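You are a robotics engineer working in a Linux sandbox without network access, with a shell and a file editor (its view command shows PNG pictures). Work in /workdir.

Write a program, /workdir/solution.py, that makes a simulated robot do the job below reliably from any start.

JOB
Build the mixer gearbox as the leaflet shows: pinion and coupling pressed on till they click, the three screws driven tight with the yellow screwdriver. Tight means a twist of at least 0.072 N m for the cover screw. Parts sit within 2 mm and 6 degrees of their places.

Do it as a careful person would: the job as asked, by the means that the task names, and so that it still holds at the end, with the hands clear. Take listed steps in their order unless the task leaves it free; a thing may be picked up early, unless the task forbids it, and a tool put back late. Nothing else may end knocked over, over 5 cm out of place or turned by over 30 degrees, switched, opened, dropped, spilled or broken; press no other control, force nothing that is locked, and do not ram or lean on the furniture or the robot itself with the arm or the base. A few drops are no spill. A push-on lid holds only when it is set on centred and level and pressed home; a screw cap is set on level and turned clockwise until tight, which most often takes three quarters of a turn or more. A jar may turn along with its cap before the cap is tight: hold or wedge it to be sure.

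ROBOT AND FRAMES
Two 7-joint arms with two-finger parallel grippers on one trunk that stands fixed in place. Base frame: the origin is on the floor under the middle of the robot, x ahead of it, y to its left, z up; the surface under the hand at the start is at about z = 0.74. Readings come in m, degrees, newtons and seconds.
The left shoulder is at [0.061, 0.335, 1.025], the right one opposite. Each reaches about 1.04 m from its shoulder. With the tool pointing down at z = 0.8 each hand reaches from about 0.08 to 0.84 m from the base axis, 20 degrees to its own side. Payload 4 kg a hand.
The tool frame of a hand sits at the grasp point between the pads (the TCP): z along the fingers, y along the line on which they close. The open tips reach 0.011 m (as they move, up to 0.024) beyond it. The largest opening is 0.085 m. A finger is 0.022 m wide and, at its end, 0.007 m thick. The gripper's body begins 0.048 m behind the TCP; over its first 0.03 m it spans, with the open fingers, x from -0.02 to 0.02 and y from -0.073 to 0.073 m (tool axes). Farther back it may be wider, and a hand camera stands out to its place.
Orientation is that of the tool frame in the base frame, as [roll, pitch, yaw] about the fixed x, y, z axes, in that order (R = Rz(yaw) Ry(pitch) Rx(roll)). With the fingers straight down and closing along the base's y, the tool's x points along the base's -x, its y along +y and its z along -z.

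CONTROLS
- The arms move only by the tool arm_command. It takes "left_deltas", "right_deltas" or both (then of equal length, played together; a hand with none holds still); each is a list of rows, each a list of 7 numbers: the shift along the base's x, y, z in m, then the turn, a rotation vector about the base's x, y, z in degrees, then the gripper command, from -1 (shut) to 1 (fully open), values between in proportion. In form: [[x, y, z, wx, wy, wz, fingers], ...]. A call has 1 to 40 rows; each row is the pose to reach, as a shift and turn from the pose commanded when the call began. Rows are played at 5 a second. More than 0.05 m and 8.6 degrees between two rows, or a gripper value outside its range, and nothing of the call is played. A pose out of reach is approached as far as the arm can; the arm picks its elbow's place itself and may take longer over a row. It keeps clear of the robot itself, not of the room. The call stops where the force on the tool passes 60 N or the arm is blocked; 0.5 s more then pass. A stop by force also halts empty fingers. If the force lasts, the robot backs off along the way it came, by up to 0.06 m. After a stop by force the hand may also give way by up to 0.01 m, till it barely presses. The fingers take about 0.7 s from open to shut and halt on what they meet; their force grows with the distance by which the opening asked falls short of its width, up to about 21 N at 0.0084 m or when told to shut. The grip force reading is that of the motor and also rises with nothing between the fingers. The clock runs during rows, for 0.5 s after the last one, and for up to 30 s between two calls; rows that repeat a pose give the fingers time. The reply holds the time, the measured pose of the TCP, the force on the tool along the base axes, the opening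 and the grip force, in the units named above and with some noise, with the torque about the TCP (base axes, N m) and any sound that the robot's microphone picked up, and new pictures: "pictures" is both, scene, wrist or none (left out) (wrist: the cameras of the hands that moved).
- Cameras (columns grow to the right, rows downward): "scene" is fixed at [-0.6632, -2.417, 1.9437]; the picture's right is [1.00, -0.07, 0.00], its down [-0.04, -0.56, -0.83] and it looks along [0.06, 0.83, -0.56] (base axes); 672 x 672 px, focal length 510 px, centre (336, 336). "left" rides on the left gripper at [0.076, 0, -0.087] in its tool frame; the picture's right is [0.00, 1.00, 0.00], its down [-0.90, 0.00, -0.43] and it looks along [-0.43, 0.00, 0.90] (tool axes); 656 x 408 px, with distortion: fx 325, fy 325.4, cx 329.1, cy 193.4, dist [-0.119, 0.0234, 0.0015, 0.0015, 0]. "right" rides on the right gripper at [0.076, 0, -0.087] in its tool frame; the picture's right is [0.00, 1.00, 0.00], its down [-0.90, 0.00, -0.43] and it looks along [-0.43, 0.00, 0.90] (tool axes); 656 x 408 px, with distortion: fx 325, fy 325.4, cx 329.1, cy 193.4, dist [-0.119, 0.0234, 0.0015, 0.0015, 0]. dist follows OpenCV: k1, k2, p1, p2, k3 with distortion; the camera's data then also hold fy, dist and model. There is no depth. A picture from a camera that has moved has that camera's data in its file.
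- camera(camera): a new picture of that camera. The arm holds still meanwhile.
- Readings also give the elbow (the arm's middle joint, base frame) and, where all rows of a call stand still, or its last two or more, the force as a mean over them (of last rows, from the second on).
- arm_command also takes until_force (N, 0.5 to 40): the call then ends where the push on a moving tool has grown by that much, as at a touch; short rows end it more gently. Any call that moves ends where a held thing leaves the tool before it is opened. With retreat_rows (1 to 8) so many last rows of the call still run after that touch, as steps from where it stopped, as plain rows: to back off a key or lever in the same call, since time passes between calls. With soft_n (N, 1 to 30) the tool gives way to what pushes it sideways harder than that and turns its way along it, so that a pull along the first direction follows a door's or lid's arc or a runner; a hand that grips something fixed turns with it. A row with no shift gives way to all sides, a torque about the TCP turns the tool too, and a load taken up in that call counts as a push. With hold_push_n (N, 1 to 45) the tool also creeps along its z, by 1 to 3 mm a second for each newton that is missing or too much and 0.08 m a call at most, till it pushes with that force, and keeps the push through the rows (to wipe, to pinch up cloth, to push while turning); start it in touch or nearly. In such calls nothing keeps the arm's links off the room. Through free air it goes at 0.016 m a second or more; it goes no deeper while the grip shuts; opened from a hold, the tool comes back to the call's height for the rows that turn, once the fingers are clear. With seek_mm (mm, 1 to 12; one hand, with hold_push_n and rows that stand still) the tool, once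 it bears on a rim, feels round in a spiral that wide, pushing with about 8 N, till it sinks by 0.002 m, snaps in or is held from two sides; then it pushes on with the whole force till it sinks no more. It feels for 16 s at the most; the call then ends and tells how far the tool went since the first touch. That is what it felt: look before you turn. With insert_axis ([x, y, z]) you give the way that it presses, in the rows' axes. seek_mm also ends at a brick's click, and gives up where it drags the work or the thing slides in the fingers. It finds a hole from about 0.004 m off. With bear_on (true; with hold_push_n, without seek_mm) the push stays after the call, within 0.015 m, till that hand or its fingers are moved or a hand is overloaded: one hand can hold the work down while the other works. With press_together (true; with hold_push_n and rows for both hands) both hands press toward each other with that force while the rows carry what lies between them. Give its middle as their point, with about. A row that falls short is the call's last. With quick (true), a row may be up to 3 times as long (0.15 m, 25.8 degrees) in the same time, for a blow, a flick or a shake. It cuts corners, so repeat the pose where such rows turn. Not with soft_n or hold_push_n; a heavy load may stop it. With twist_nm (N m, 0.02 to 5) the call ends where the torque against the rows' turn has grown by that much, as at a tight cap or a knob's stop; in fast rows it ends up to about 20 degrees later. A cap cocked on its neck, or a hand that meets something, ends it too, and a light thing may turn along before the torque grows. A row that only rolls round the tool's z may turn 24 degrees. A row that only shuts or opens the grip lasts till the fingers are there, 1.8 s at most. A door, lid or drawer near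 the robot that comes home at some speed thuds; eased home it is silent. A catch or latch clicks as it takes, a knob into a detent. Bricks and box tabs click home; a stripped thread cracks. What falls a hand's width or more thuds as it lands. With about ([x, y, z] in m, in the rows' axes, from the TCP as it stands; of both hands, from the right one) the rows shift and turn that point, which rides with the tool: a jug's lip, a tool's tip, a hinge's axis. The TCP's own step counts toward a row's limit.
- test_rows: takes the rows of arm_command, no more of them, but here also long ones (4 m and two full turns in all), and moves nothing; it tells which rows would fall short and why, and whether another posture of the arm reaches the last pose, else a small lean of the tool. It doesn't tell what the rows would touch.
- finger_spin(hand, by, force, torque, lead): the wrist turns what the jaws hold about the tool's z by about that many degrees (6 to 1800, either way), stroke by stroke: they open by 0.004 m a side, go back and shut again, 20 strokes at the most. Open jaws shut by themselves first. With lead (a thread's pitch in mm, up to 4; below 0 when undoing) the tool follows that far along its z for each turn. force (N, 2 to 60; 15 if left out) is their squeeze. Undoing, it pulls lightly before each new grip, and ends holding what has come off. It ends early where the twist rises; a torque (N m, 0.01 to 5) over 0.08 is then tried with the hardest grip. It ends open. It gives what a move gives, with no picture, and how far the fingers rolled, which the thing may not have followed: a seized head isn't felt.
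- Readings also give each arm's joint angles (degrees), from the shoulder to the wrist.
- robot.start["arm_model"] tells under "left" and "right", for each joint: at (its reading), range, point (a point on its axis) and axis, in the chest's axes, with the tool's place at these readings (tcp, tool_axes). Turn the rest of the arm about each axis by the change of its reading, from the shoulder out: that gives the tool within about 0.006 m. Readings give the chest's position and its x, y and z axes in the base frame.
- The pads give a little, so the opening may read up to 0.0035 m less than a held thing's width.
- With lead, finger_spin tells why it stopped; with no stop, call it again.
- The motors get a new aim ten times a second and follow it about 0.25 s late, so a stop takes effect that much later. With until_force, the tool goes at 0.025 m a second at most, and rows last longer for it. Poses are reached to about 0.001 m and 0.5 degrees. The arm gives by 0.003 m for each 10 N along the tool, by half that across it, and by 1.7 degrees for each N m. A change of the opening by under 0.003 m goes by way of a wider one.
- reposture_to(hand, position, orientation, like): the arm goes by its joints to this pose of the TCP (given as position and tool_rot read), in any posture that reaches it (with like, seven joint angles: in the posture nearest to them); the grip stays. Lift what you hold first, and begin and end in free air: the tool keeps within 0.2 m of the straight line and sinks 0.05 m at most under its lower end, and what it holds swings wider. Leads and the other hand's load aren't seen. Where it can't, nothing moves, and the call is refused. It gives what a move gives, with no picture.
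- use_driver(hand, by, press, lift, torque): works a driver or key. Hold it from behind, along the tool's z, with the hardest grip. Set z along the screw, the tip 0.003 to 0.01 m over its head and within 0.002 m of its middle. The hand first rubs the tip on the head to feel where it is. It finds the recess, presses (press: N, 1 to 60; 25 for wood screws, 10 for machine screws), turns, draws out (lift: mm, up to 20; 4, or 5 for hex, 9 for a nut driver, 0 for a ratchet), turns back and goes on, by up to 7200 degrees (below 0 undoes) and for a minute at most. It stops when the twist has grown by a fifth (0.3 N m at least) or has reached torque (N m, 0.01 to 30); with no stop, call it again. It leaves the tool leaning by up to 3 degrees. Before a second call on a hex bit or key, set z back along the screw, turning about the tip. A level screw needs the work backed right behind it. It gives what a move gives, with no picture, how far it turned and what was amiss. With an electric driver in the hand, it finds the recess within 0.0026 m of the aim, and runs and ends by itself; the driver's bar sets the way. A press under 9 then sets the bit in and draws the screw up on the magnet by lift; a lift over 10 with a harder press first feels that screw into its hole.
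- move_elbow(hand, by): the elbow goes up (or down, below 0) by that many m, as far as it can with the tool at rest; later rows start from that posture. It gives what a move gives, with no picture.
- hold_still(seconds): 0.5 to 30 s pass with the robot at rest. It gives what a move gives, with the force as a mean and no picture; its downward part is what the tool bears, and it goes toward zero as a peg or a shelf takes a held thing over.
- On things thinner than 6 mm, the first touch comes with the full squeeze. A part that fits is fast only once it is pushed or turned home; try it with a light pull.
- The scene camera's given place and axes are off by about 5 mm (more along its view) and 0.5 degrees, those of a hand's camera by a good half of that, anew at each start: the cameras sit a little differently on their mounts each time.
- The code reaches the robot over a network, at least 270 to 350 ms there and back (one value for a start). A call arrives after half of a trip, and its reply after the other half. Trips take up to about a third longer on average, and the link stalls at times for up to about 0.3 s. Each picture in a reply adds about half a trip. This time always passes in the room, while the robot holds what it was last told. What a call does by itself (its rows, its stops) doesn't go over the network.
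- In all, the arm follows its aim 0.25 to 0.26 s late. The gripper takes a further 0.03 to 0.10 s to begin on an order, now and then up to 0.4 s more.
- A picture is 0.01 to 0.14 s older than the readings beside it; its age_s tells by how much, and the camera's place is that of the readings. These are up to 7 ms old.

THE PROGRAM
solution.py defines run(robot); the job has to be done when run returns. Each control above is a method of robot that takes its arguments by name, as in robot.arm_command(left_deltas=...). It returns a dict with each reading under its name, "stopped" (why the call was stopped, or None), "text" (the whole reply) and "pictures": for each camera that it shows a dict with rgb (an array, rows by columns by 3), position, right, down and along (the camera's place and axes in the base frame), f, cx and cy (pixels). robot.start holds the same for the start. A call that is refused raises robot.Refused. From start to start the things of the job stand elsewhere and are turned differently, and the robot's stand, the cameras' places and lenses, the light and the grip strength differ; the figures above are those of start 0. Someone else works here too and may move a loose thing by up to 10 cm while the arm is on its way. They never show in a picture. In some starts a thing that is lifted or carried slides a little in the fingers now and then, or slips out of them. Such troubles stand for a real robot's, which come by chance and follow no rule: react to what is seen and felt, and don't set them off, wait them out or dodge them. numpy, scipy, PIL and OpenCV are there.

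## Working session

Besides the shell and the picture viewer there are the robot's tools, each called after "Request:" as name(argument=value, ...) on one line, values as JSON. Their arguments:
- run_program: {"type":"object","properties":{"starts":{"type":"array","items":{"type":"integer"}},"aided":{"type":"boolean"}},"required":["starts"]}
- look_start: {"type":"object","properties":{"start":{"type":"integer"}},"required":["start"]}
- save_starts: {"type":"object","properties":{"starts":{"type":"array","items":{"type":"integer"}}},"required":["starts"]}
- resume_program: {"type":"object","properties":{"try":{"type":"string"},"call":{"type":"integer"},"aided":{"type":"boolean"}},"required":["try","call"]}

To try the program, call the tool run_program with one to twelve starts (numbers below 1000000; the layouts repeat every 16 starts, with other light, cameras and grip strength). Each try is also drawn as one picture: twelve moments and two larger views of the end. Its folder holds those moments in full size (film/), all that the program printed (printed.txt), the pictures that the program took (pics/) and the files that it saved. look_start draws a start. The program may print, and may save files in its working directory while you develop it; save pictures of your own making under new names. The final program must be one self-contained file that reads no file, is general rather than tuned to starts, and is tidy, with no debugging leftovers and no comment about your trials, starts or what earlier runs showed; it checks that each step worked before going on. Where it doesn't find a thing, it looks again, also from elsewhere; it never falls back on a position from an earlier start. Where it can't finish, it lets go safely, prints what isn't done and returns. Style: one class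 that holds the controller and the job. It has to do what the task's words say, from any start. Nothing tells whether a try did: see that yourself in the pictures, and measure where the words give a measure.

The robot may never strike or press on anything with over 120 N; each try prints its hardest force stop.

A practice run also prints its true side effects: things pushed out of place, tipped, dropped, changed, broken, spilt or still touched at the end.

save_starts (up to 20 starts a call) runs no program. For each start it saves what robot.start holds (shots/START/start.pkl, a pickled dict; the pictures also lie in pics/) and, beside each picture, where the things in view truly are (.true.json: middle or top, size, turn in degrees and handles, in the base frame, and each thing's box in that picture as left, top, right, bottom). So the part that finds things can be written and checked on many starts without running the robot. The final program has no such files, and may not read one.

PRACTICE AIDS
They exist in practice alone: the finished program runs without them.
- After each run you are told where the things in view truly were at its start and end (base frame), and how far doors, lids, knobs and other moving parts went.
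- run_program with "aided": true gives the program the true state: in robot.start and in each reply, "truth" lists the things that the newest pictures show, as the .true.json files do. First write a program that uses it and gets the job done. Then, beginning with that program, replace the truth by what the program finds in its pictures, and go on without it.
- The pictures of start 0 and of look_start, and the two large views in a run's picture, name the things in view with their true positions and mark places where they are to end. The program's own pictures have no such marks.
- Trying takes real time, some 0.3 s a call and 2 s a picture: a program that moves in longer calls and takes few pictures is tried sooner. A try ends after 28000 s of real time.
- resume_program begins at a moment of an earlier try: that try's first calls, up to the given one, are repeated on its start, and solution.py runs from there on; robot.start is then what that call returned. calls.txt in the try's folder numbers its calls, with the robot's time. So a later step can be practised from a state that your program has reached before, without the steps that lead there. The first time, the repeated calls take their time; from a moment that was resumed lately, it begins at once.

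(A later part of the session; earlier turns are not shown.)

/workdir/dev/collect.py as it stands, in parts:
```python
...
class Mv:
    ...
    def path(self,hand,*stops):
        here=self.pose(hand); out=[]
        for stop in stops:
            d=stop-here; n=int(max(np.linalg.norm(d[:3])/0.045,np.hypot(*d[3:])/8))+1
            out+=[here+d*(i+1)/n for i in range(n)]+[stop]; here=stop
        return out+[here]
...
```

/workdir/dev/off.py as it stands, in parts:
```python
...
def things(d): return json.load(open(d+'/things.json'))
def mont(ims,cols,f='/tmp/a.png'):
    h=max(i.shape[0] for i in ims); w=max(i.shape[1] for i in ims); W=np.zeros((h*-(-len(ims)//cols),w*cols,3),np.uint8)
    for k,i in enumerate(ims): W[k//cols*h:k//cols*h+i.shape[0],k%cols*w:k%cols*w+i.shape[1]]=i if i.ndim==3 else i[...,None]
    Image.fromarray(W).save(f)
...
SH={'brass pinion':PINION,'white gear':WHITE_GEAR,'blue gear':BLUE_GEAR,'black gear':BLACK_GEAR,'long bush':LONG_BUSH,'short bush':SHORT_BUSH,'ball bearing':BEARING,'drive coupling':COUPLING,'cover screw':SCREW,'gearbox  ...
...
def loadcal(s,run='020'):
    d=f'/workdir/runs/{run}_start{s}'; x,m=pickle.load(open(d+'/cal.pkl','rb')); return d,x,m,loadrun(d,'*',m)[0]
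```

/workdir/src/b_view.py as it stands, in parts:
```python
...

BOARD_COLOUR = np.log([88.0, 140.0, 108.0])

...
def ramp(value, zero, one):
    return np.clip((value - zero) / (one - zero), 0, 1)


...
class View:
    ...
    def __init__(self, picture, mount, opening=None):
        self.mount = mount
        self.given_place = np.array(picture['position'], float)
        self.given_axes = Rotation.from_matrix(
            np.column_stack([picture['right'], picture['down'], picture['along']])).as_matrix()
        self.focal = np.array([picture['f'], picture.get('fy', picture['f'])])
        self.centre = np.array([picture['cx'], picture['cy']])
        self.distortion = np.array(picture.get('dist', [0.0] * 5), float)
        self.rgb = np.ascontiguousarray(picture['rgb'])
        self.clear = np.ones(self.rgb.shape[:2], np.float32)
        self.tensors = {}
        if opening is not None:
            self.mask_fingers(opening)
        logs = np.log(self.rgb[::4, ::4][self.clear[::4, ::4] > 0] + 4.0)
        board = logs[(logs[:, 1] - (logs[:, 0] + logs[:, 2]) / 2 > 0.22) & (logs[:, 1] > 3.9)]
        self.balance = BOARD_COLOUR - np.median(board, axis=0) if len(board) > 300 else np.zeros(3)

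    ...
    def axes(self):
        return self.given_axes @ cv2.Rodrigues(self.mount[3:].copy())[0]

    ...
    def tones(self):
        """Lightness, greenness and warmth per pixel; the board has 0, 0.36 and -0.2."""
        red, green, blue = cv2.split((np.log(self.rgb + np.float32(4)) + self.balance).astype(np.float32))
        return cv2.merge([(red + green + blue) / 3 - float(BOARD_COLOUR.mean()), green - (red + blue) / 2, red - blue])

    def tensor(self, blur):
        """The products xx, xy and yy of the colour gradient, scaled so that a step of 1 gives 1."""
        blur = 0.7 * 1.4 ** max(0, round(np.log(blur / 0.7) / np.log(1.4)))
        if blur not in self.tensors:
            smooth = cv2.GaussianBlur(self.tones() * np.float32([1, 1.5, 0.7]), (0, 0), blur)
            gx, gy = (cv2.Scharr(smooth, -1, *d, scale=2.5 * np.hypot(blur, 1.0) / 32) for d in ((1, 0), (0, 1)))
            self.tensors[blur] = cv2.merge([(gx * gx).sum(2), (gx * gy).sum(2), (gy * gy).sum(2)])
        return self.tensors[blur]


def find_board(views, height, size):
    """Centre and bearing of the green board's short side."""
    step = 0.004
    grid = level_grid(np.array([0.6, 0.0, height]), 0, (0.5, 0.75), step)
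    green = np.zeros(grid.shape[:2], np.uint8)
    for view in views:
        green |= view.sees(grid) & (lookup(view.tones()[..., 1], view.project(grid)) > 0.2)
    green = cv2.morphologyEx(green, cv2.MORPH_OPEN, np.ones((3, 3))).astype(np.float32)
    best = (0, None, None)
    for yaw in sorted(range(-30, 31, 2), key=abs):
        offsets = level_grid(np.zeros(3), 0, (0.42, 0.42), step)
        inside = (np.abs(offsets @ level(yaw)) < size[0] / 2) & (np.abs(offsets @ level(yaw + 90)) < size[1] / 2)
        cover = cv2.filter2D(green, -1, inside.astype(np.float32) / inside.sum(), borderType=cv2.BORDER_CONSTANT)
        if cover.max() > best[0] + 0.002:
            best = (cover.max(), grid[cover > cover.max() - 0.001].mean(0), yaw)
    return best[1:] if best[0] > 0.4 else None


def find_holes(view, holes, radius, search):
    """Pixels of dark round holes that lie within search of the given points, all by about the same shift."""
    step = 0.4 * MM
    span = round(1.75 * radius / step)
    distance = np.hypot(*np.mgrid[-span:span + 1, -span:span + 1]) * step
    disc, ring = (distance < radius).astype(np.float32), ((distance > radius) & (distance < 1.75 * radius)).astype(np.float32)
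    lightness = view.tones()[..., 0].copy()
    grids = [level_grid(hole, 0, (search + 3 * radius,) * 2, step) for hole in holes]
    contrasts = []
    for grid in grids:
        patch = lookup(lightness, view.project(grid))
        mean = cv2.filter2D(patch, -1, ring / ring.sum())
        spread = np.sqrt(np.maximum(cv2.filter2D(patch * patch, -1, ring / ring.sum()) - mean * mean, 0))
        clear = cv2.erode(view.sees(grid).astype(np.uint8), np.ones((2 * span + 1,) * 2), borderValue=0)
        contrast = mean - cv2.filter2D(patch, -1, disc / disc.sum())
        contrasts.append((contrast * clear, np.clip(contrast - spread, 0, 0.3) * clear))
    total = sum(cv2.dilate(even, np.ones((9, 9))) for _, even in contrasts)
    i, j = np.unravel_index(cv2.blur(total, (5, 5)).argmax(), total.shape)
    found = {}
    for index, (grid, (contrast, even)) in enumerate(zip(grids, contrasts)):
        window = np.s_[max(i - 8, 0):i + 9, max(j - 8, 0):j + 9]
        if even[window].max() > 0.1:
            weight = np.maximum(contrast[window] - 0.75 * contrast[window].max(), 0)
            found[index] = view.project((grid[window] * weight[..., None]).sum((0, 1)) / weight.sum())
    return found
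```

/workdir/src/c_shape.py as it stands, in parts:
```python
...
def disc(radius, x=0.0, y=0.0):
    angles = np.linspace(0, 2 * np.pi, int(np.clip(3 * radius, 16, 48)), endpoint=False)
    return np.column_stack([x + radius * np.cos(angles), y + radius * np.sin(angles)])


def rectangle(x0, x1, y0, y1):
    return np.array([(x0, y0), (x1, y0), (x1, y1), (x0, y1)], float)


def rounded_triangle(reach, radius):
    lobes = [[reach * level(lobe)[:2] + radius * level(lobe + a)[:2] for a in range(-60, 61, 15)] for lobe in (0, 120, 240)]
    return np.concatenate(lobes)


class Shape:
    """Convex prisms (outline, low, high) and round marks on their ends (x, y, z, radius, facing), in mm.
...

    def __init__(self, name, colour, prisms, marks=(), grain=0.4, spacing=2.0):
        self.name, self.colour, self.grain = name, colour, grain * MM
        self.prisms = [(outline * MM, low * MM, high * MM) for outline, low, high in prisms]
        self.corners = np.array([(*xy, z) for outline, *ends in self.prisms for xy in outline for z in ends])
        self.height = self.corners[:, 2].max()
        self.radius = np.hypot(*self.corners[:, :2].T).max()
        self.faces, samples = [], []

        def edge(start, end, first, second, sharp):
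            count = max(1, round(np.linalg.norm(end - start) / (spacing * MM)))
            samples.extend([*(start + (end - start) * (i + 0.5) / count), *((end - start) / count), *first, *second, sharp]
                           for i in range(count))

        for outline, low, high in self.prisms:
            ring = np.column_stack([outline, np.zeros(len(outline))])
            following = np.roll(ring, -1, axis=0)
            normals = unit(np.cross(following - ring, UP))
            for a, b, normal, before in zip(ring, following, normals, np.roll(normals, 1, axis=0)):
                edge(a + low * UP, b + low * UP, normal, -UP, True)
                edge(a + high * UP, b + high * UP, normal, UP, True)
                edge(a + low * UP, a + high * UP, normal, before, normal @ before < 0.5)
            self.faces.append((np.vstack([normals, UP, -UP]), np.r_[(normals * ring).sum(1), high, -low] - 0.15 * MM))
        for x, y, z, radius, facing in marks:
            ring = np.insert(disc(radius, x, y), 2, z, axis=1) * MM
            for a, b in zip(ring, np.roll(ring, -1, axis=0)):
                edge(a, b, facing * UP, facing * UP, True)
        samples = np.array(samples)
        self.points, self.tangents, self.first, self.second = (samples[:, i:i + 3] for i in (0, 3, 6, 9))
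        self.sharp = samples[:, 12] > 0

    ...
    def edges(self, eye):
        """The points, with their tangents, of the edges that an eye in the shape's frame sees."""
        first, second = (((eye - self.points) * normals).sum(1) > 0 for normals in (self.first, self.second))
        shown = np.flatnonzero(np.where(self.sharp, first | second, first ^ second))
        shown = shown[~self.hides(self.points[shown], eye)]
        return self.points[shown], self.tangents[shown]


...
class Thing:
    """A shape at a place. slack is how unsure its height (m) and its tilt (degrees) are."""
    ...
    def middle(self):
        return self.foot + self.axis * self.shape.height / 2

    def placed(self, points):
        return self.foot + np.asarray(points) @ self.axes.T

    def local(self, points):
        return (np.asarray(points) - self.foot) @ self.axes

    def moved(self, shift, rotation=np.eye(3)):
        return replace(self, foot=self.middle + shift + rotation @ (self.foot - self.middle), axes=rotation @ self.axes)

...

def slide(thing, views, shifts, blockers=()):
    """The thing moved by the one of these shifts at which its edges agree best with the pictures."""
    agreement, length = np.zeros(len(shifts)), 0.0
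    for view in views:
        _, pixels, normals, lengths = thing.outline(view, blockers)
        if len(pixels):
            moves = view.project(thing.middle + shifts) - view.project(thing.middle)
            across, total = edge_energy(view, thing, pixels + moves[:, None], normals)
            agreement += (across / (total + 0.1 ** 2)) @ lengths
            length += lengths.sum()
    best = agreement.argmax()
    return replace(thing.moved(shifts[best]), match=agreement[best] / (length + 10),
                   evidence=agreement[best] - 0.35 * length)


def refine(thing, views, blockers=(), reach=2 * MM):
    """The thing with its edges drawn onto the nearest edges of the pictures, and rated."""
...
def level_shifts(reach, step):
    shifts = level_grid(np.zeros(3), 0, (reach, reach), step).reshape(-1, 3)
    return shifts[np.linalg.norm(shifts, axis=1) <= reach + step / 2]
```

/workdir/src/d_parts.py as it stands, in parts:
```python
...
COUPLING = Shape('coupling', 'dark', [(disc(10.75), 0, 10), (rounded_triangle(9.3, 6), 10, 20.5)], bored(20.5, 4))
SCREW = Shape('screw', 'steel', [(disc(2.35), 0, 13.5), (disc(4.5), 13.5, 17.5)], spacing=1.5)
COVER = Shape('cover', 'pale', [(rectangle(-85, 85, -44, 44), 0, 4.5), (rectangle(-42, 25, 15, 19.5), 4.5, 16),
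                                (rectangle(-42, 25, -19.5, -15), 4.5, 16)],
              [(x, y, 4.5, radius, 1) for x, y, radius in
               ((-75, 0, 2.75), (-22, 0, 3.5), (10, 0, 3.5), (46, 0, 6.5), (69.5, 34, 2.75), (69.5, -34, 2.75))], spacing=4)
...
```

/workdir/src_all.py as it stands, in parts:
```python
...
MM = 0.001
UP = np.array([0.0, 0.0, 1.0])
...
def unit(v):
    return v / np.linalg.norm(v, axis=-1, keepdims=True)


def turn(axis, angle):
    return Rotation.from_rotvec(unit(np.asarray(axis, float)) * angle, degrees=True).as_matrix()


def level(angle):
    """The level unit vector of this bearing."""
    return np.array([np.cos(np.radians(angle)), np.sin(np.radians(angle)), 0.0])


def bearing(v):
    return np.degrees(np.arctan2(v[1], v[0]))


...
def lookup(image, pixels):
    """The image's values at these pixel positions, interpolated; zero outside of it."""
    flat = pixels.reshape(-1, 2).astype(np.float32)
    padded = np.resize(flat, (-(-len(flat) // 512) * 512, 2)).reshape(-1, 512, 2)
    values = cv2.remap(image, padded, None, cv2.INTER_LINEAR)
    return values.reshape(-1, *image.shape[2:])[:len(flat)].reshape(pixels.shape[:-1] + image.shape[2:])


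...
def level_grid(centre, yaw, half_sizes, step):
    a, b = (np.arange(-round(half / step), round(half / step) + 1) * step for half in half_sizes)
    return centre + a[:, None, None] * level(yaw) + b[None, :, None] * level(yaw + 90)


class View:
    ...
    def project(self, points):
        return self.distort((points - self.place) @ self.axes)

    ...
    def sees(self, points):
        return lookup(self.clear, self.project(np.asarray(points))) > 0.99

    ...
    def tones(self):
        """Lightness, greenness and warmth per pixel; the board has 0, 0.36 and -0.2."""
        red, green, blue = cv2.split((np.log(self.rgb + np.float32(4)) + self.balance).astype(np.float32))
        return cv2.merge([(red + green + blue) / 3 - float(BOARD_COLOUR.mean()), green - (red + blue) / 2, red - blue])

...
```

View /tmp/a.png

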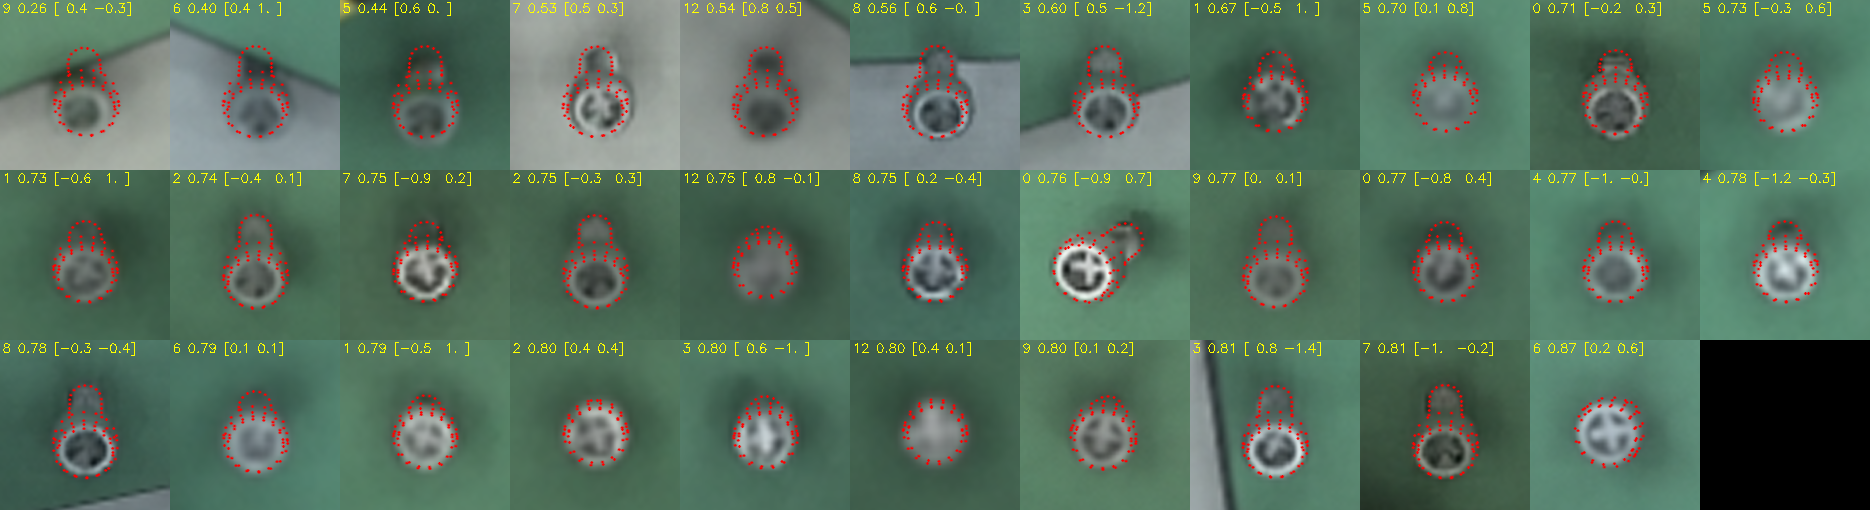

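```bash
cd /workdir; python - <<'E'
import re
s=open('src/d_parts.py').read()
s=s.replace("[(disc(2.35), 0, 13.5), (disc(4.5), 13.5, 17.5)], spacing=1.5)","[(disc(2.35), 0, 13.5), (disc(4.1), 13.5, 17.3)], [(0, 0, 17.3, 2.75, 1)], spacing=1.5)")
s=s.replace("0, 4.5), (rectangle(-42, 25, 15, 19.5), 4.5, 16)","0, 4), (rectangle(-42, 25, 15, 19.5), 4, 15.5)").replace("-15), 4.5, 16)","-15), 4, 15.5)").replace("(x, y, 4.5, radius","(x, y, 4, radius")
open('src/d_parts.py','w').write(s)
s=open('src/c_shape.py').read(); s=s.replace("0.1 ** 2","0.07 ** 2"); open('src/c_shape.py','w').write(s)
E
cat > /tmp/t.py <<'E'
sys_=__import__('sys'); sys_.path.insert(0,'/workdir/dev')
from off import *
import collections
R=collections.defaultdict(list)
P={'brass pinion':(4.6,18),'white gear':(15,8),'blue gear':(16,16.5),'black gear':(17,25.5),'long bush':(4.6,18.5),'short bush':(4.6,9.5),'ball bearing':(9.9,10),'drive coupling':(7,20.5),'cover screw':(1.5,17),'gearbox cover':(32,4)}
for s in (0,1,2,3,4,5,6,7,8,9,10,12):
    d,x,m,vs=loadcal(s); vs=[v for v in vs if 'survey' in v.name]; T={v:v.tones() for v in vs}; C=np.r_[x[:2],0]
    def samp(name,pts):
        for v in vs:
            if v.sees(pts).all() and np.linalg.norm((v.place-pts.mean(0))[:2])<.2: R[name].append(np.median(lookup(T[v],v.project(pts)),0))
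    ring=np.array([level(a) for a in range(0,360,30)])
    for t in things(d):
        if t['name'] not in SH or t['tilt']>1: continue
        c=np.array(t['centre']); z=.764 if 'gearbox' in t['name'] else .754 if t['foot_top_z'][0]>.75 else .74
        r,h=P[t['name']]; samp(t['name'],np.r_[c[:2],z+h*MM]+ring*r*MM)
    for y in (-.3,-.1,.1,.3): samp('table',C+[-.21,y,.74]+ring*.005); samp('tablefar',C+[.155,y,.74]+ring*.005); samp('board',C+[-.1,y+.05,.754]+ring*.03); samp('floor',C+[-.26,y,.74]+ring*.005)
    samp('driver y',C+[-.13,-.255,.783]+ring*.004); samp('driver k',C+[-.13,-.21,.783]+ring*.004); samp('plate',C+[.025,0,.808]+ring*.01); samp('holder',C+[-.055,-.227,.7607]+ring*.005)
for k,r in R.items(): r=np.array(r); print('%-15s'%k,len(r),*[np.round(np.percentile(r[:,i],(0,10,50,90,100)),2) for i in range(3)])
E
python /tmp/t.py
```

```text
white gear      19 [0.43 0.47 0.56 0.66 0.68] [0.11 0.11 0.12 0.13 0.13] [-0.02  0.01  0.03  0.03  0.04]
blue gear       22 [-0.41 -0.2  -0.04  0.1   0.14] [0.06 0.07 0.08 0.11 0.12] [-0.9  -0.88 -0.73 -0.59 -0.58]
black gear      21 [-0.7  -0.64 -0.41 -0.26 -0.17] [0.08 0.08 0.09 0.1  0.1 ] [-0.1  -0.1  -0.08 -0.07 -0.05]
long bush       23 [-0.2  -0.12  0.1   0.44  0.59] [0.22 0.38 0.4  0.42 0.44] [0.33 0.82 0.9  0.95 0.98]
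ball bearing    28 [-0.4  -0.23 -0.06  0.1   0.21] [-0.18 -0.12 -0.09 -0.05 -0.02] [0.16 0.25 0.33 0.44 0.58]
brass pinion    22 [-0.27 -0.17  0.19  0.47  0.57] [0.27 0.35 0.4  0.42 0.43] [0.4  0.54 0.92 0.98 1.03]
cover screw     90 [-0.41 -0.23  0.09  0.43  0.58] [0.08 0.09 0.12 0.15 0.16] [-0.15 -0.11 -0.08 -0.05  0.  ]
drive coupling  25 [-0.26 -0.16 -0.06  0.02  0.05] [0.09 0.1  0.11 0.12 0.13] [-0.16 -0.15 -0.14 -0.13 -0.12]
short bush      26 [-0.65 -0.18  0.15  0.44  0.66] [0.33 0.35 0.39 0.41 0.45] [0.41 0.61 0.88 0.92 0.95]
table           52 [0.23 0.42 0.5  0.55 0.61] [0.1  0.1  0.11 0.12 0.12] [-0.08 -0.07 -0.05 -0.05 -0.04]
tablefar        48 [0.32 0.4  0.46 0.53 0.57] [0.1  0.11 0.11 0.12 0.21] [-0.09 -0.06 -0.06 -0.04 -0.03]
board           132 [-0.31 -0.21 -0.04  0.04  0.08] [0.22 0.35 0.35 0.36 0.38] [-0.23 -0.21 -0.19 -0.18 -0.09]
floor           48 [-1.2  -0.87 -0.45 -0.18 -0.08] [0.1  0.11 0.12 0.14 0.15] [-0.16 -0.14 -0.11 -0.08 -0.07]
driver y        36 [0.13 0.21 0.25 0.32 0.36] [0.34 0.35 0.38 0.4  0.41] [0.71 0.73 0.79 0.82 0.83]
driver k        36 [-0.65 -0.6  -0.51 -0.49 -0.47] [0.09 0.1  0.11 0.12 0.12] [-0.   -0.    0.01  0.02  0.02]
plate           24 [0.43 0.45 0.5  0.56 0.58] [0.09 0.09 0.1  0.11 0.11] [-0.09 -0.09 -0.07 -0.05 -0.05]
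holder          36 [0.2  0.29 0.52 0.57 0.63] [0.12 0.13 0.13 0.18 0.22] [-0.1   0.    0.05  0.06  0.06]
gearbox cover   14 [0.24 0.25 0.32 0.36 0.38] [0.19 0.19 0.21 0.22 0.22] [-0.12 -0.11 -0.09 -0.08 -0.08]
```

```bash
cd /workdir; cat > /tmp/t.py <<'E'
sys_=__import__('sys'); sys_.path.insert(0,'/workdir/dev')
from off import *
def mosaic(vs,g):
    acc=0;W=0
    for v in vs:
        w=v.sees(g)*np.linalg.norm(g-v.place,axis=-1)**-60.; acc=acc+lookup((v.rgb*np.exp(v.balance)).astype(np.float32),v.project(g))*w[...,None]; W=W+w
    return np.clip(acc/(W[...,None]+1e-9),0,255).astype(np.uint8)
ims=[]
for s in (6,8,10):
    d,x,m,vs=loadcal(s); C=np.r_[x[:2],.756]; g=level_grid(C+[-.03,0,0],180,(.25,.46),.001); ims.append(mosaic([v for v in vs if 'survey' in v.name],g))
d,x,m,vs=loadcal(4); C=np.r_[x[:2],.766]; g=level_grid(C+[-.13,-.265,0],180,(.03,.115),.00025); im=mosaic([v for v in vs if 'survey' in v.name],g)
for k in range(-110,111,10): j=460+k*4; im[::4,j]=(255,0,0); cv2.putText(im,str(-k),(j-10,235),0,.35,(255,255,0))
for k in range(-20,21,10): im[120+k*4,::4]=(255,0,0)
ims.append(im); mont(ims,2)
E
python /tmp/t.py
```

```text
(no output)
```

View /tmp/a.png

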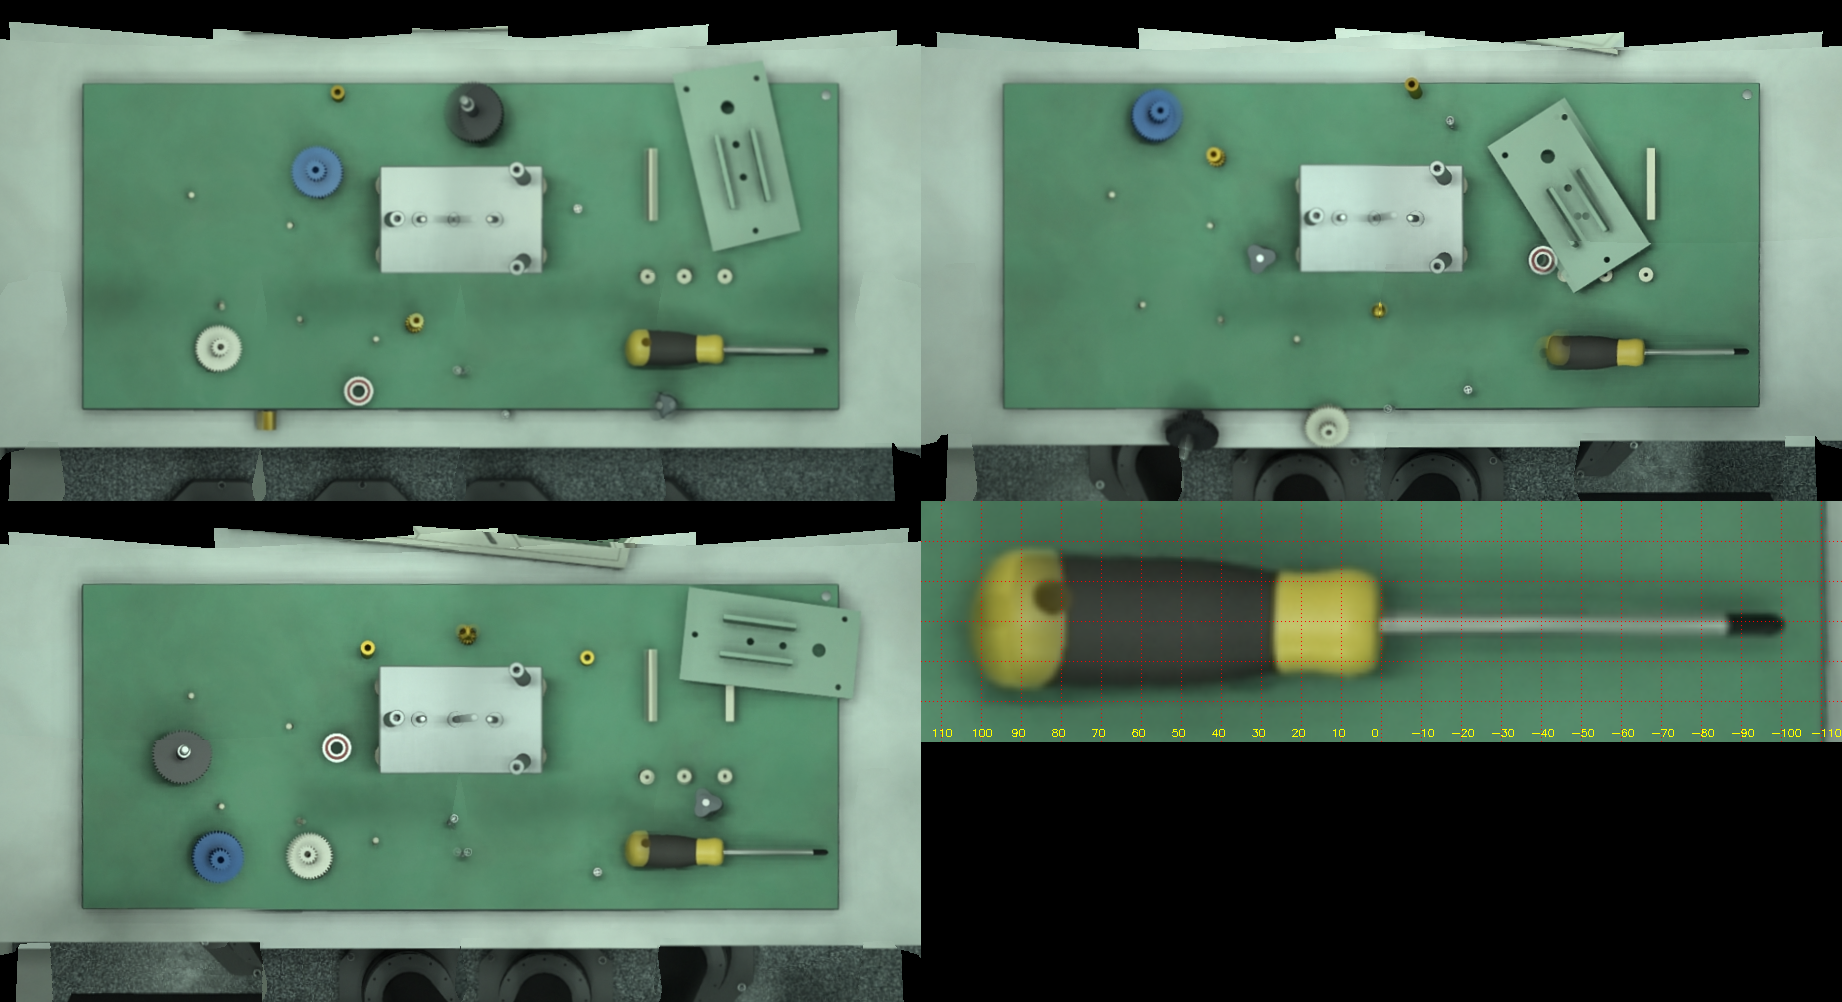

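```bash
cd /workdir; python - <<'E'
s=open('src/b_view.py').read()
s=s.replace("BOARD_COLOUR = np.log([88.0, 140.0, 108.0])","BOARD_COLOUR = np.log([95.0, 130.0, 109.0])")
s=s.replace("the board has 0, 0.36 and -0.2","the board has 0, 0.25 and -0.14, grey things 0 and 0")
s=s.replace("[..., 1], view.project(grid)) > 0.2)","[..., 1], view.project(grid)) > 0.13)")
s=s.replace("self.balance = BOARD_COLOUR - np.median(board, axis=0) if len(board) > 300 else np.zeros(3)","self.balance = BOARD_COLOUR - np.median(board, axis=0) if len(board) > 300 else np.zeros(3)")
s=s.replace('''    def tensor(self, blur):''','''    def colour(self, name):
        """How much each pixel looks like this material, from 0 to 1."""
        light, green, warm = cv2.split(cv2.GaussianBlur(self.tones(), (0, 0), 0.8))
        ramps = {'blue': [(warm, -0.3, -0.5)],
                 'brass': [(warm, 0.25, 0.5), (green, 0.0, 0.12)],
                 'red': [(green, -0.05, -0.11), (warm, 0.1, 0.2)],
                 'white': [(warm + green, 0.04, 0.075), (warm, 0.24, 0.18), (green, 0.13, 0.07), (light, -0.1, 0.15)],
                 'black': [(green, 0.11, 0.06), (abs(warm), 0.2, 0.13), (light, 0.05, -0.1)],
                 'slate': [(green, 0.11, 0.06), (abs(warm + 0.08), 0.07, 0.03), (light, 0.3, 0.15)],
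                 'pale': [(abs(green - 0.1), 0.06, 0.03), (abs(warm), 0.15, 0.1), (light, -0.15, 0.05)],
                 'steel': [(warm + green, 0.1, -0.02), (abs(warm), 0.3, 0.2)]}[name]
        return np.prod([ramp(*terms) for terms in ramps], axis=0).astype(np.float32)

    def tensor(self, blur):''')
s=s.replace("    lightness = view.tones()[..., 0].copy()\n","    lightness = np.exp(view.tones()[..., 0] - 0.3)\n")
open('src/b_view.py','w').write(s)
s=open('src/c_shape.py').read()
s=s.replace("marks=(), grain=0.4, spacing=2.0):\n        self.name, self.colour, self.grain = name, colour, grain * MM","marks=(), tilts=(), spins=(0,), grain=0.4, spacing=2.0):\n        self.name, self.colour, self.tilts, self.spins, self.grain = name, colour, tilts, spins, grain * MM")
open('src/c_shape.py','w').write(s)
E
cat > src/d_parts.py <<'E'
# ---------------------------------------------------------------- the kit

def bored(height, radius=3.1):
    return [(0, 0, 0, radius, -1), (0, 0, height, radius, 1)]


def turned(*steps):
    """The prisms of a turned part, from its radii and the heights at which they end."""
    lows = [0] + [high for _, high in steps]
    return [(disc(radius), low, high) for (radius, high), low in zip(steps, lows)]


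PINION = Shape('pinion', 'brass', turned((8, 8), (6, 18)), bored(18), tilts=[95], grain=0.7)
WHITE_GEAR = Shape('white gear', 'white', turned((21.8, 8), (8, 17.5)), bored(17.5), tilts=[18, 36, 145], grain=1.1)
BLUE_GEAR = Shape('blue gear', 'blue', turned((6.5, 8.5), (23.8, 16.5), (9, 26.5)), bored(26.5),
                  tilts=[14, 28, 45, 145], grain=1.1)
BLACK_GEAR = Shape('black gear', 'black', turned((8.75, 17.5), (26.8, 25.5), (6, 42.5), (4, 51.5)),
                   tilts=[18, 36, 52, 130], grain=1.1)
LONG_BUSH = Shape('long bush', 'brass', turned((6.15, 18.5)), bored(18.5), tilts=[90])
SHORT_BUSH = Shape('short bush', 'brass', turned((6.15, 9.5)), bored(9.5), tilts=[90])
BEARING = Shape('bearing', 'red', turned((14, 10)), bored(10, 6) + bored(10, 8.5) + bored(10, 11.3), tilts=[35, 90])
COUPLING = Shape('coupling', 'slate', [(disc(10.75), 0, 10), (rounded_triangle(9.2, 5.8), 10, 20.5)], bored(20.5, 4),
                 tilts=[90], spins=range(0, 120, 20))
SCREW = Shape('screw', 'steel', turned((2.35, 13.5), (4.1, 17.3)), [(0, 0, 17.3, 2.75, 1)], tilts=[81], spacing=1.5)
COVER = Shape('cover', 'pale', [(rectangle(-85, 85, -44, 44), 0, 4), (rectangle(-42, 25, 15, 19.5), 4, 15.5),
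                                (rectangle(-42, 25, -19.5, -15), 4, 15.5)],
              [(x, y, 4, radius, 1) for x, y, radius in
               ((-75, 0, 2.75), (-22, 0, 3.5), (10, 0, 3.5), (46, 0, 6.5), (69.5, 34, 2.75), (69.5, -34, 2.75))], spacing=4)
DRIVER = Shape('screwdriver', 'brass', turned((2.8, 14.5), (3, 101), (13, 127), (16, 180), (17, 198)), grain=0.8, spacing=3)
STUD = Shape('flat screw of the board', 'steel', turned((4.3, 1)))
BOARD = Shape('board', 'green', [(rectangle(-164, 164, -379, 379), 0, 14)], spacing=12)

SHAFTS = np.array([[-52, 0], [-22, 0], [10, 0], [46, 0]])
POSTS = np.array([[-75, 0], [69.5, 34], [69.5, -34]])
CASE = Shape('case', 'steel', [(rectangle(-85, 85, -45, 45), 0, 54)]
             + [(disc(3, *xy), 54, top) for xy, top in zip(SHAFTS, (69, 96, 96, 75))]
             + [(disc(6.5, *xy), 54, 92.5) for xy in POSTS], spacing=8)


E
cat > src/e_find.py <<'E'
# ---------------------------------------------------------------- finding things

def on_board(board, points, margin=0.0):
    return (np.abs(board.local(points)[..., :2]) < BOARD.corners[:, :2].max(0) + margin).all(-1)


def ground(board, points):
    return board.foot[2] + BOARD.height * on_board(board, points)


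def covers(thing, points, margin):
    """Which of the points lie over or under the thing."""
    hull = cv2.convexHull(thing.placed(thing.shape.corners)[:, :2].astype(np.float32))[:, 0]
    normals = unit((np.roll(hull, -1, axis=0) - hull) @ [[0, -1], [1, 0]])
    return (points[..., :2] @ normals.T < (hull * normals).sum(1) + margin).all(-1)


def work_area(board, height, step):
    """A grid over the board and the table round it, at this height above them."""
    grid = level_grid(board.foot + 0.005 * board.axes[:, 0], bearing(board.axes[:, 0]), (0.215, 0.46), step)
    grid[..., 2] = ground(board, grid) + height
    return grid


def blobs(patch, sigma):
    """The determinant of the Hessian, which answers to bright spots but not to edges."""
    smooth = cv2.GaussianBlur(patch, (0, 0), sigma) * sigma ** 2 / 4
    xx, xy, yy = (cv2.Sobel(smooth, -1, *order) for order in ((2, 0), (1, 1), (0, 2)))
    return 4 * np.sqrt(np.maximum(xx * yy - xy * xy, 0)) * (xx + yy < 0)


def spots(views, board, shape, taken, count):
    """The places whose colour and size suit the shape best, leaving out those of the things that are taken."""
    size = min(shape.radius, 0.035)
    step = max(size / 6, 1 * MM)
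    grid = work_area(board, 0.7 * shape.height, step)
    response, off_board = np.zeros(grid.shape[:2], np.float32), ~on_board(board, grid, -6 * MM)
    for view in views:
        pixels = view.project(grid)
        if shape is SCREW:
            patch = np.maximum(blobs(lookup(view.colour('steel'), pixels), 3),
                               blobs(lookup(-view.tones()[..., 0], pixels), 2.5) * off_board)
        else:
            patch = cv2.GaussianBlur(lookup(view.colour(shape.colour), pixels), (0, 0), 0.6 * size / step)
        clear = cv2.erode(view.sees(grid).astype(np.uint8), np.ones((7, 7)))
        response = np.maximum(response, patch * clear * unit(view.place - grid)[..., 2] ** 2)
    peaks = (response == maximum_filter(response, round(2.5 * size / step))) & (response > 0.06)
    points, strengths = grid[peaks], response[peaks]
    for thing in taken:
        strengths = strengths * ~covers(thing, points, 2 * MM)
    return [points[i] for i in np.argsort(-strengths)[:count] if strengths[i] > 0]


def resting(shape, board, spot, axes, slack):
    """The shape, turned so, let down onto the board or the table with its middle over the spot."""
    thing = Thing(shape, spot - axes[:, 2] * shape.height / 2, axes, slack)
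    corners = thing.placed(shape.corners)
    return thing.moved(UP * (ground(board, corners) - corners[:, 2]).max())


def best_views(views, point, count):
    return sorted((view for view in views if view.sees(point)), key=lambda view: np.linalg.norm(view.place - point))[:count]


def locate(shape, spot, views, board, blockers=(), reach=9 * MM):
    """The pose near the spot, upright, leaning or lying, in which the shape explains the pictures best."""
    shifts = level_shifts(reach, max(1.2 * MM, 2 * shape.grain))
    heights = set(ground(board, spot + level_shifts(reach, reach)))
    upright = [Thing(shape, np.array([*spot[:2], z]), turn(UP, spin)) for z in heights for spin in shape.spins]
    fallen = [resting(shape, board, spot * [1, 1, 0] + shift, turn(UP, heading) @ turn([0, 1, 0], tilt) @ turn(UP, 60), (2 * MM, 8))
              for tilt in shape.tilts for heading in range(0, 360, 30)
              for shift in ([0] if len(heights) == 1 or tilt < 60 else [0.02 * level(bearing(spot - board.foot)), 0])]
    for thing in fallen:
        thing.foot[:2] += spot[:2] - thing.middle[:2]
    fits = []
    for guesses, favour in ((upright, 1.15), (fallen, 1.0)):
        slid = sorted((slide(guess, views, shifts, blockers) for guess in guesses), key=lambda thing: -thing.evidence)
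        for guess in slid[:3]:
            fit = refine(guess, views, blockers)
            if supported(fit, board):
                fits.append(replace(fit, evidence=fit.evidence * favour))
    return max(fits, key=lambda thing: thing.evidence, default=None)


def supported(thing, board):
    """Whether the thing rests on the board or the table, within what the pictures can tell."""
    corners = thing.placed(thing.shape.corners)
    gaps = [(corners[:, 2] - board.foot[2] - BOARD.height * on_board(board, corners, margin)).min() for margin in (2 * MM, -2 * MM)]
    return gaps[0] < 4 * MM and gaps[1] > -4 * MM


def locate_cover(spot, views, board, blockers=()):
    guesses = [Thing(COVER, np.array([*spot[:2], board.foot[2] + 0.022]), turn(UP, yaw), (5 * MM, 5)) for yaw in range(0, 360, 5)]
    coarse = replace(COVER.__dict__) if False else None
    slid = sorted((slide(guess, views, level_shifts(0.03, 0.003), blockers, 2.5 * MM) for guess in guesses), key=lambda t: -t.evidence)
    fits = [refine(refine(guess, views, blockers, 6 * MM), views, blockers) for guess in slid[:4]]
    return max(fits, key=lambda thing: thing.evidence)


def locate_driver(spot, views, board, blockers=()):
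    guesses = [Thing(DRIVER, np.array([*spot[:2], board.foot[2] + BOARD.height + 0.005]) - along * level(yaw),
                     turn(UP, yaw) @ turn([0, 1, 0], 86.2), (0.5 * MM, 0.3))
               for yaw in range(0, 360, 6) for along in (0.114, 0.19)]
    slid = sorted((slide(guess, views, level_shifts(0.01, 0.0025), blockers, 2 * MM) for guess in guesses), key=lambda t: -t.evidence)
    fits = [refine(refine(guess, views, blockers, 5 * MM), views, blockers) for guess in slid[:3]]
    return max(fits, key=lambda thing: thing.evidence)


E
python - <<'E'
s=open('/workdir/src/c_shape.py').read()
s=s.replace("def slide(thing, views, shifts, blockers=()):","def slide(thing, views, shifts, blockers=(), blur=0.0):").replace("pixels + moves[:, None], normals)","pixels + moves[:, None], normals, blur)")
open('/workdir/src/c_shape.py','w').write(s)
s=open('/workdir/src/e_find.py').read(); s=s.replace("    coarse = replace(COVER.__dict__) if False else None\n",""); open('/workdir/src/e_find.py','w').write(s)
E
cat > /tmp/t.py <<'E'
sys_=__import__('sys'); sys_.path.insert(0,'/workdir/dev')
from off import *
import time
for s in map(int,sys.argv[1:]):
    d,x,m,vs=loadcal(s); sv=[v for v in vs if 'survey' in v.name]; t0=time.time(); T=things(d)
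    case=Thing(CASE,x[:3]-.0925*UP,turn(UP,x[3]-90))
    board=refine(Thing(BOARD,case.foot-[.025,0,.014],np.eye(3)),sv,[case],4*MM)
    print('== %d board'%s,np.round((board.foot-case.foot)*1000,1),round(bearing(board.axes[:,0]),2),round(board.match,2))
    def rep(f,tag=''):
        c=[t for t in T if SH.get(t['name'],DRIVER if 'driver' in t['name'] else None) is f.shape]
        t=min(c,key=lambda t:np.linalg.norm(t['centre']-f.middle)); e=(f.middle-t['centre'])*1000
        return '%s m%.2f e%.0f tilt%.0f/%d %s'%(tag,f.match,f.evidence,f.tilt,t['tilt'],np.round(e).astype(int) if np.abs(e).max()<12 else 'FALSE%s'%np.round((f.middle-case.foot)*1000).astype(int))
    taken=[case]
    sp=spots(sv,board,COVER,taken,1)[0]; f=locate_cover(sp,best_views(sv,sp,3),board,[case]); print('cover',rep(f),round(bearing(f.axes[:,0])),[t['yaw'] for t in T if 'gearbox' in t['name']],round(time.time()-t0)); taken.append(f)
    sp=spots(sv,board,Shape('','brass',turned((14,30))),taken,1)[0]; f=locate_driver(sp,best_views(sv,sp,2),board,[case]); print('driver',rep(f),round(bearing(f.axis),1),round(time.time()-t0)); taken.append(f)
    for sh,n in((BLUE_GEAR,2),(WHITE_GEAR,2),(BLACK_GEAR,3),(BEARING,2),(PINION,3),(LONG_BUSH,3),(SHORT_BUSH,3),(COUPLING,3),(SCREW,8)):
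        fs=[locate(sh,sp,best_views(sv,sp,3),board,[case]) for sp in spots(sv,board,sh,[t for t in taken if t.shape.colour!='brass' or sh.colour!='brass' or t.shape is DRIVER],n)]
        print(sh.name,*[rep(f,'|') if f else '| -' for f in fs],round(time.time()-t0))
        fs=[f for f in fs if f]
        if sh.colour=='brass' and sh is PINION: taken+=fs
        elif fs and sh.colour!='brass': taken.append(max(fs,key=lambda f:f.evidence))
E
python /tmp/t.py 4 8 > /tmp/o1 2>&1 & python /tmp/t.py 6 12 >/tmp/o2 2>&1; wait; cat /tmp/o1 /tmp/o2
```

```text
== 4 board [-25.8  -0.4 -14.5] -0.02 0.93
cover  m0.87 e1317 tilt0/0 [-1  0  0] -90 [-90.0] 3
driver  m0.73 e483 tilt86/0 [-2 -2 -4] 89.5 5
blue gear | m0.80 e513 tilt0/0 [-1  0  0] 6
white gear | m0.79 e343 tilt0/0 [-1  0 -1] | m0.63 e62 tilt151/0 FALSE[ 181 -212   -3] 7
black gear | m0.16 e-171 tilt16/0 FALSE[-230   49   13] | m0.14 e-154 tilt51/0 FALSE[-237  343   12] | m0.84 e713 tilt0/0 [-1  1 -1] 10
bearing | m0.88 e570 tilt0/0 [-1  0  0] 11
pinion | m0.69 e139 tilt0/0 [0 1 0] | m0.52 e100 tilt0/0 FALSE[-185 -195    9] | m0.80 e194 tilt0/0 FALSE[   8 -114    9] 12
long bush | m0.74 e97 tilt0/0 FALSE[ 16 319   9] | m0.42 e29 tilt0/0 FALSE[-185 -195    9] | m0.88 e145 tilt0/0 [-1  0  0] 14
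short bush | m0.52 e41 tilt0/0 FALSE[ 17 319   4] | m0.82 e134 tilt0/0 [-1  0 -1] | m0.58 e53 tilt0/0 FALSE[   8 -114    4] 16
coupling | m0.34 e-1 tilt95/90 [-2  2  1] | m0.28 e-22 tilt98/90 FALSE[-239 -328   -4] | m0.33 e-11 tilt0/90 FALSE[-238 -124   -4] 18
screw | m0.35 e4 tilt98/80 FALSE[-238  276  -12] | m0.32 e-4 tilt93/80 FALSE[-238  108  -10] | m0.37 e6 tilt97/80 FALSE[-238 -276  -12] | m0.67 e93 tilt0/0 [-1  0 -1] | m0.45 e20 tilt82/0 FALSE[ 129 -370    2] | m0.33 e-0 tilt97/80 FALSE[-238  248  -11] | m0.32 e-3 tilt91/80 FALSE[-238  -96  -11] | m0.31 e-1 tilt96/80 FALSE[-238 -241  -11] 21
== 8 board [-25.5  -0.  -15. ] 0.08 0.94
cover  m0.84 e1931 tilt0/0 [ 1 -1 -1] 33 [32.0] 5
driver  m0.67 e443 tilt86/0 [ 0 -2 -5] 89.5 7
blue gear | m0.85 e426 tilt0/0 [1 0 0] 8
white gear | m0.69 e309 tilt20/22 [0 0 0] | m0.50 e25 tilt146/22 FALSE[ 184 -204   -3] 9
black gear | m0.17 e-119 tilt38/51 [ -8 -10  -1] | m0.26 e-26 tilt54/51 FALSE[-241  220   11] | m0.13 e-142 tilt129/51 FALSE[-237 -302    5] 11
bearing | m0.88 e578 tilt0/0 [ 1  0 -1] 12
pinion | m0.71 e209 tilt0/0 [ 1  0 -1] | m0.58 e133 tilt0/0 FALSE[-91   3   8] | m0.66 e177 tilt0/0 FALSE[129 -34   8] 13
long bush | m0.74 e145 tilt0/0 FALSE[ 62 164   8] | m0.42 e30 tilt0/0 FALSE[-91   3   8] | m0.84 e184 tilt0/0 [1 0 0] 15
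short bush | m0.39 e16 tilt0/0 FALSE[ 64 164   4] | m0.85 e168 tilt0/0 [ 1  0 -1] | m0.44 e26 tilt92/0 FALSE[128 -35   3] 17
coupling | m0.22 e-50 tilt87/0 FALSE[-229  178   -2] | m0.26 e-30 tilt96/0 FALSE[-238 -315   -4] | m0.37 e9 tilt95/0 FALSE[-239 -143   -4] 18
screw | m0.38 e13 tilt0/0 FALSE[131 -33   8] | m0.33 e-2 tilt94/0 FALSE[-238 -119  -11] | m0.66 e87 tilt0/0 [ 0 -1 -1] | m0.24 e-24 tilt83/0 FALSE[136 -47   5] | m0.48 e15 tilt94/0 FALSE[-238  264  -11] | m0.57 e68 tilt0/0 [ 1  0 -1] | m0.44 e20 tilt80/0 FALSE[ 131 -369    1] | m0.18 e-39 tilt79/0 FALSE[134 -14   3] 21
== 6 board [-25.9   0.  -14.8] -0.03 0.91
cover  m0.62 e706 tilt8/9 [-7 -1  1] 13 [13.0] 3
driver  m0.72 e468 tilt86/0 [ 0 -2 -3] 89.5 6
blue gear | m0.83 e581 tilt0/0 [1 0 0] 7
white gear | m0.83 e533 tilt0/0 [ 0  0 -1] | m0.16 e-121 tilt143/0 FALSE[  47 -187   10] 8
black gear | m0.84 e680 tilt0/0 [ 0  0 -1] | m0.14 e-146 tilt128/0 FALSE[-231  302    6] | m0.16 e-194 tilt130/0 FALSE[-237  101    5] 12
bearing | m0.94 e603 tilt0/0 [0 0 0] 13
pinion | m0.69 e199 tilt0/0 [0 0 0] | m0.42 e29 tilt98/0 FALSE[-199  194   -7] | m0.48 e75 tilt0/0 FALSE[125 122   8] 14
long bush | m0.74 e139 tilt0/90 FALSE[-104   47    8] | m0.75 e114 tilt88/90 [0 0 0] | m0.40 e18 tilt99/90 FALSE[125 125   6] 16
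short bush | m0.40 e20 tilt0/0 FALSE[-107   44    4] | m0.41 e17 tilt94/0 FALSE[-204  194  -10] | m0.85 e161 tilt0/0 [ 0  0 -1] 18
coupling | m0.36 e6 tilt100/0 FALSE[-239   95   -4] | m0.31 e-14 tilt0/0 FALSE[-239 -316   -5] | m0.38 e16 tilt100/0 FALSE[-238  338   -3] 19
screw | m0.65 e85 tilt0/0 [ 0  0 -1] | m0.45 e21 tilt79/0 FALSE[ 130 -369    2] | m0.25 e-19 tilt86/0 FALSE[-183 -200    3] | m0.65 e73 tilt0/0 [ 0  0 -1] | m0.35 e4 tilt88/0 FALSE[-182 -189    3] | m0.34 e3 tilt82/0 FALSE[-40  76   3] | m0.42 e23 tilt0/0 [ 0  1 -1] | m0.20 e-24 tilt76/0 FALSE[-188 -216    4] 23
== 12 board [-25.9  -0.1 -15. ] 0.07 0.94
cover  m0.85 e1361 tilt5/5 [ 0  1 -1] -102 [-102.0] 3
driver  m0.72 e475 tilt87/0 [ 0 -2 -3] 89.6 6
blue gear | m0.84 e608 tilt0/0 [0 1 0] 7
white gear | m0.83 e351 tilt0/0 [ 0  1 -1] | m0.37 e13 tilt144/0 FALSE[ 168 -220   -3] 8
black gear | m0.80 e604 tilt0/0 [ 0  0 -1] | m0.16 e-190 tilt52/0 FALSE[-242 -107   10] | m0.15 e-135 tilt126/0 FALSE[-230 -296    5] 10
bearing | m0.93 e567 tilt0/0 [0 0 0] 11
pinion | m0.56 e85 tilt88/95 [0 0 0] | m0.66 e182 tilt0/95 FALSE[-74 242   8] | m0.70 e205 tilt0/95 FALSE[ -17 -146    8] 13
long bush | m0.68 e78 tilt86/0 FALSE[-202   74   -8] | m0.83 e174 tilt0/0 [0 0 0] | m0.54 e69 tilt0/0 FALSE[ -17 -146    8] 14
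short bush | m0.47 e27 tilt93/0 FALSE[-198   74   -9] | m0.45 e35 tilt0/0 FALSE[-73 242   4] | m0.87 e166 tilt0/0 [ 0  0 -1] 16
coupling | m0.38 e14 tilt100/0 FALSE[-239  242   -4] | m0.32 e-12 tilt0/0 FALSE[-239  335   -5] | m0.39 e19 tilt100/0 FALSE[-239  371   -4] 17
screw | m0.63 e82 tilt0/0 [ 0  0 -1] | m0.44 e19 tilt80/0 FALSE[ 130 -369    1] | m0.57 e68 tilt0/0 [ 0  0 -1] | m0.26 e-18 tilt84/0 FALSE[-165    7    1] | m0.26 e-19 tilt86/0 FALSE[-167   22    3] | m0.00 e0 tilt0/0 FALSE[ 44 -71   8] | m0.00 e0 tilt81/0 FALSE[-41  73   3] | m0.14 e0 tilt81/0 FALSE[45 70  3] 20
```

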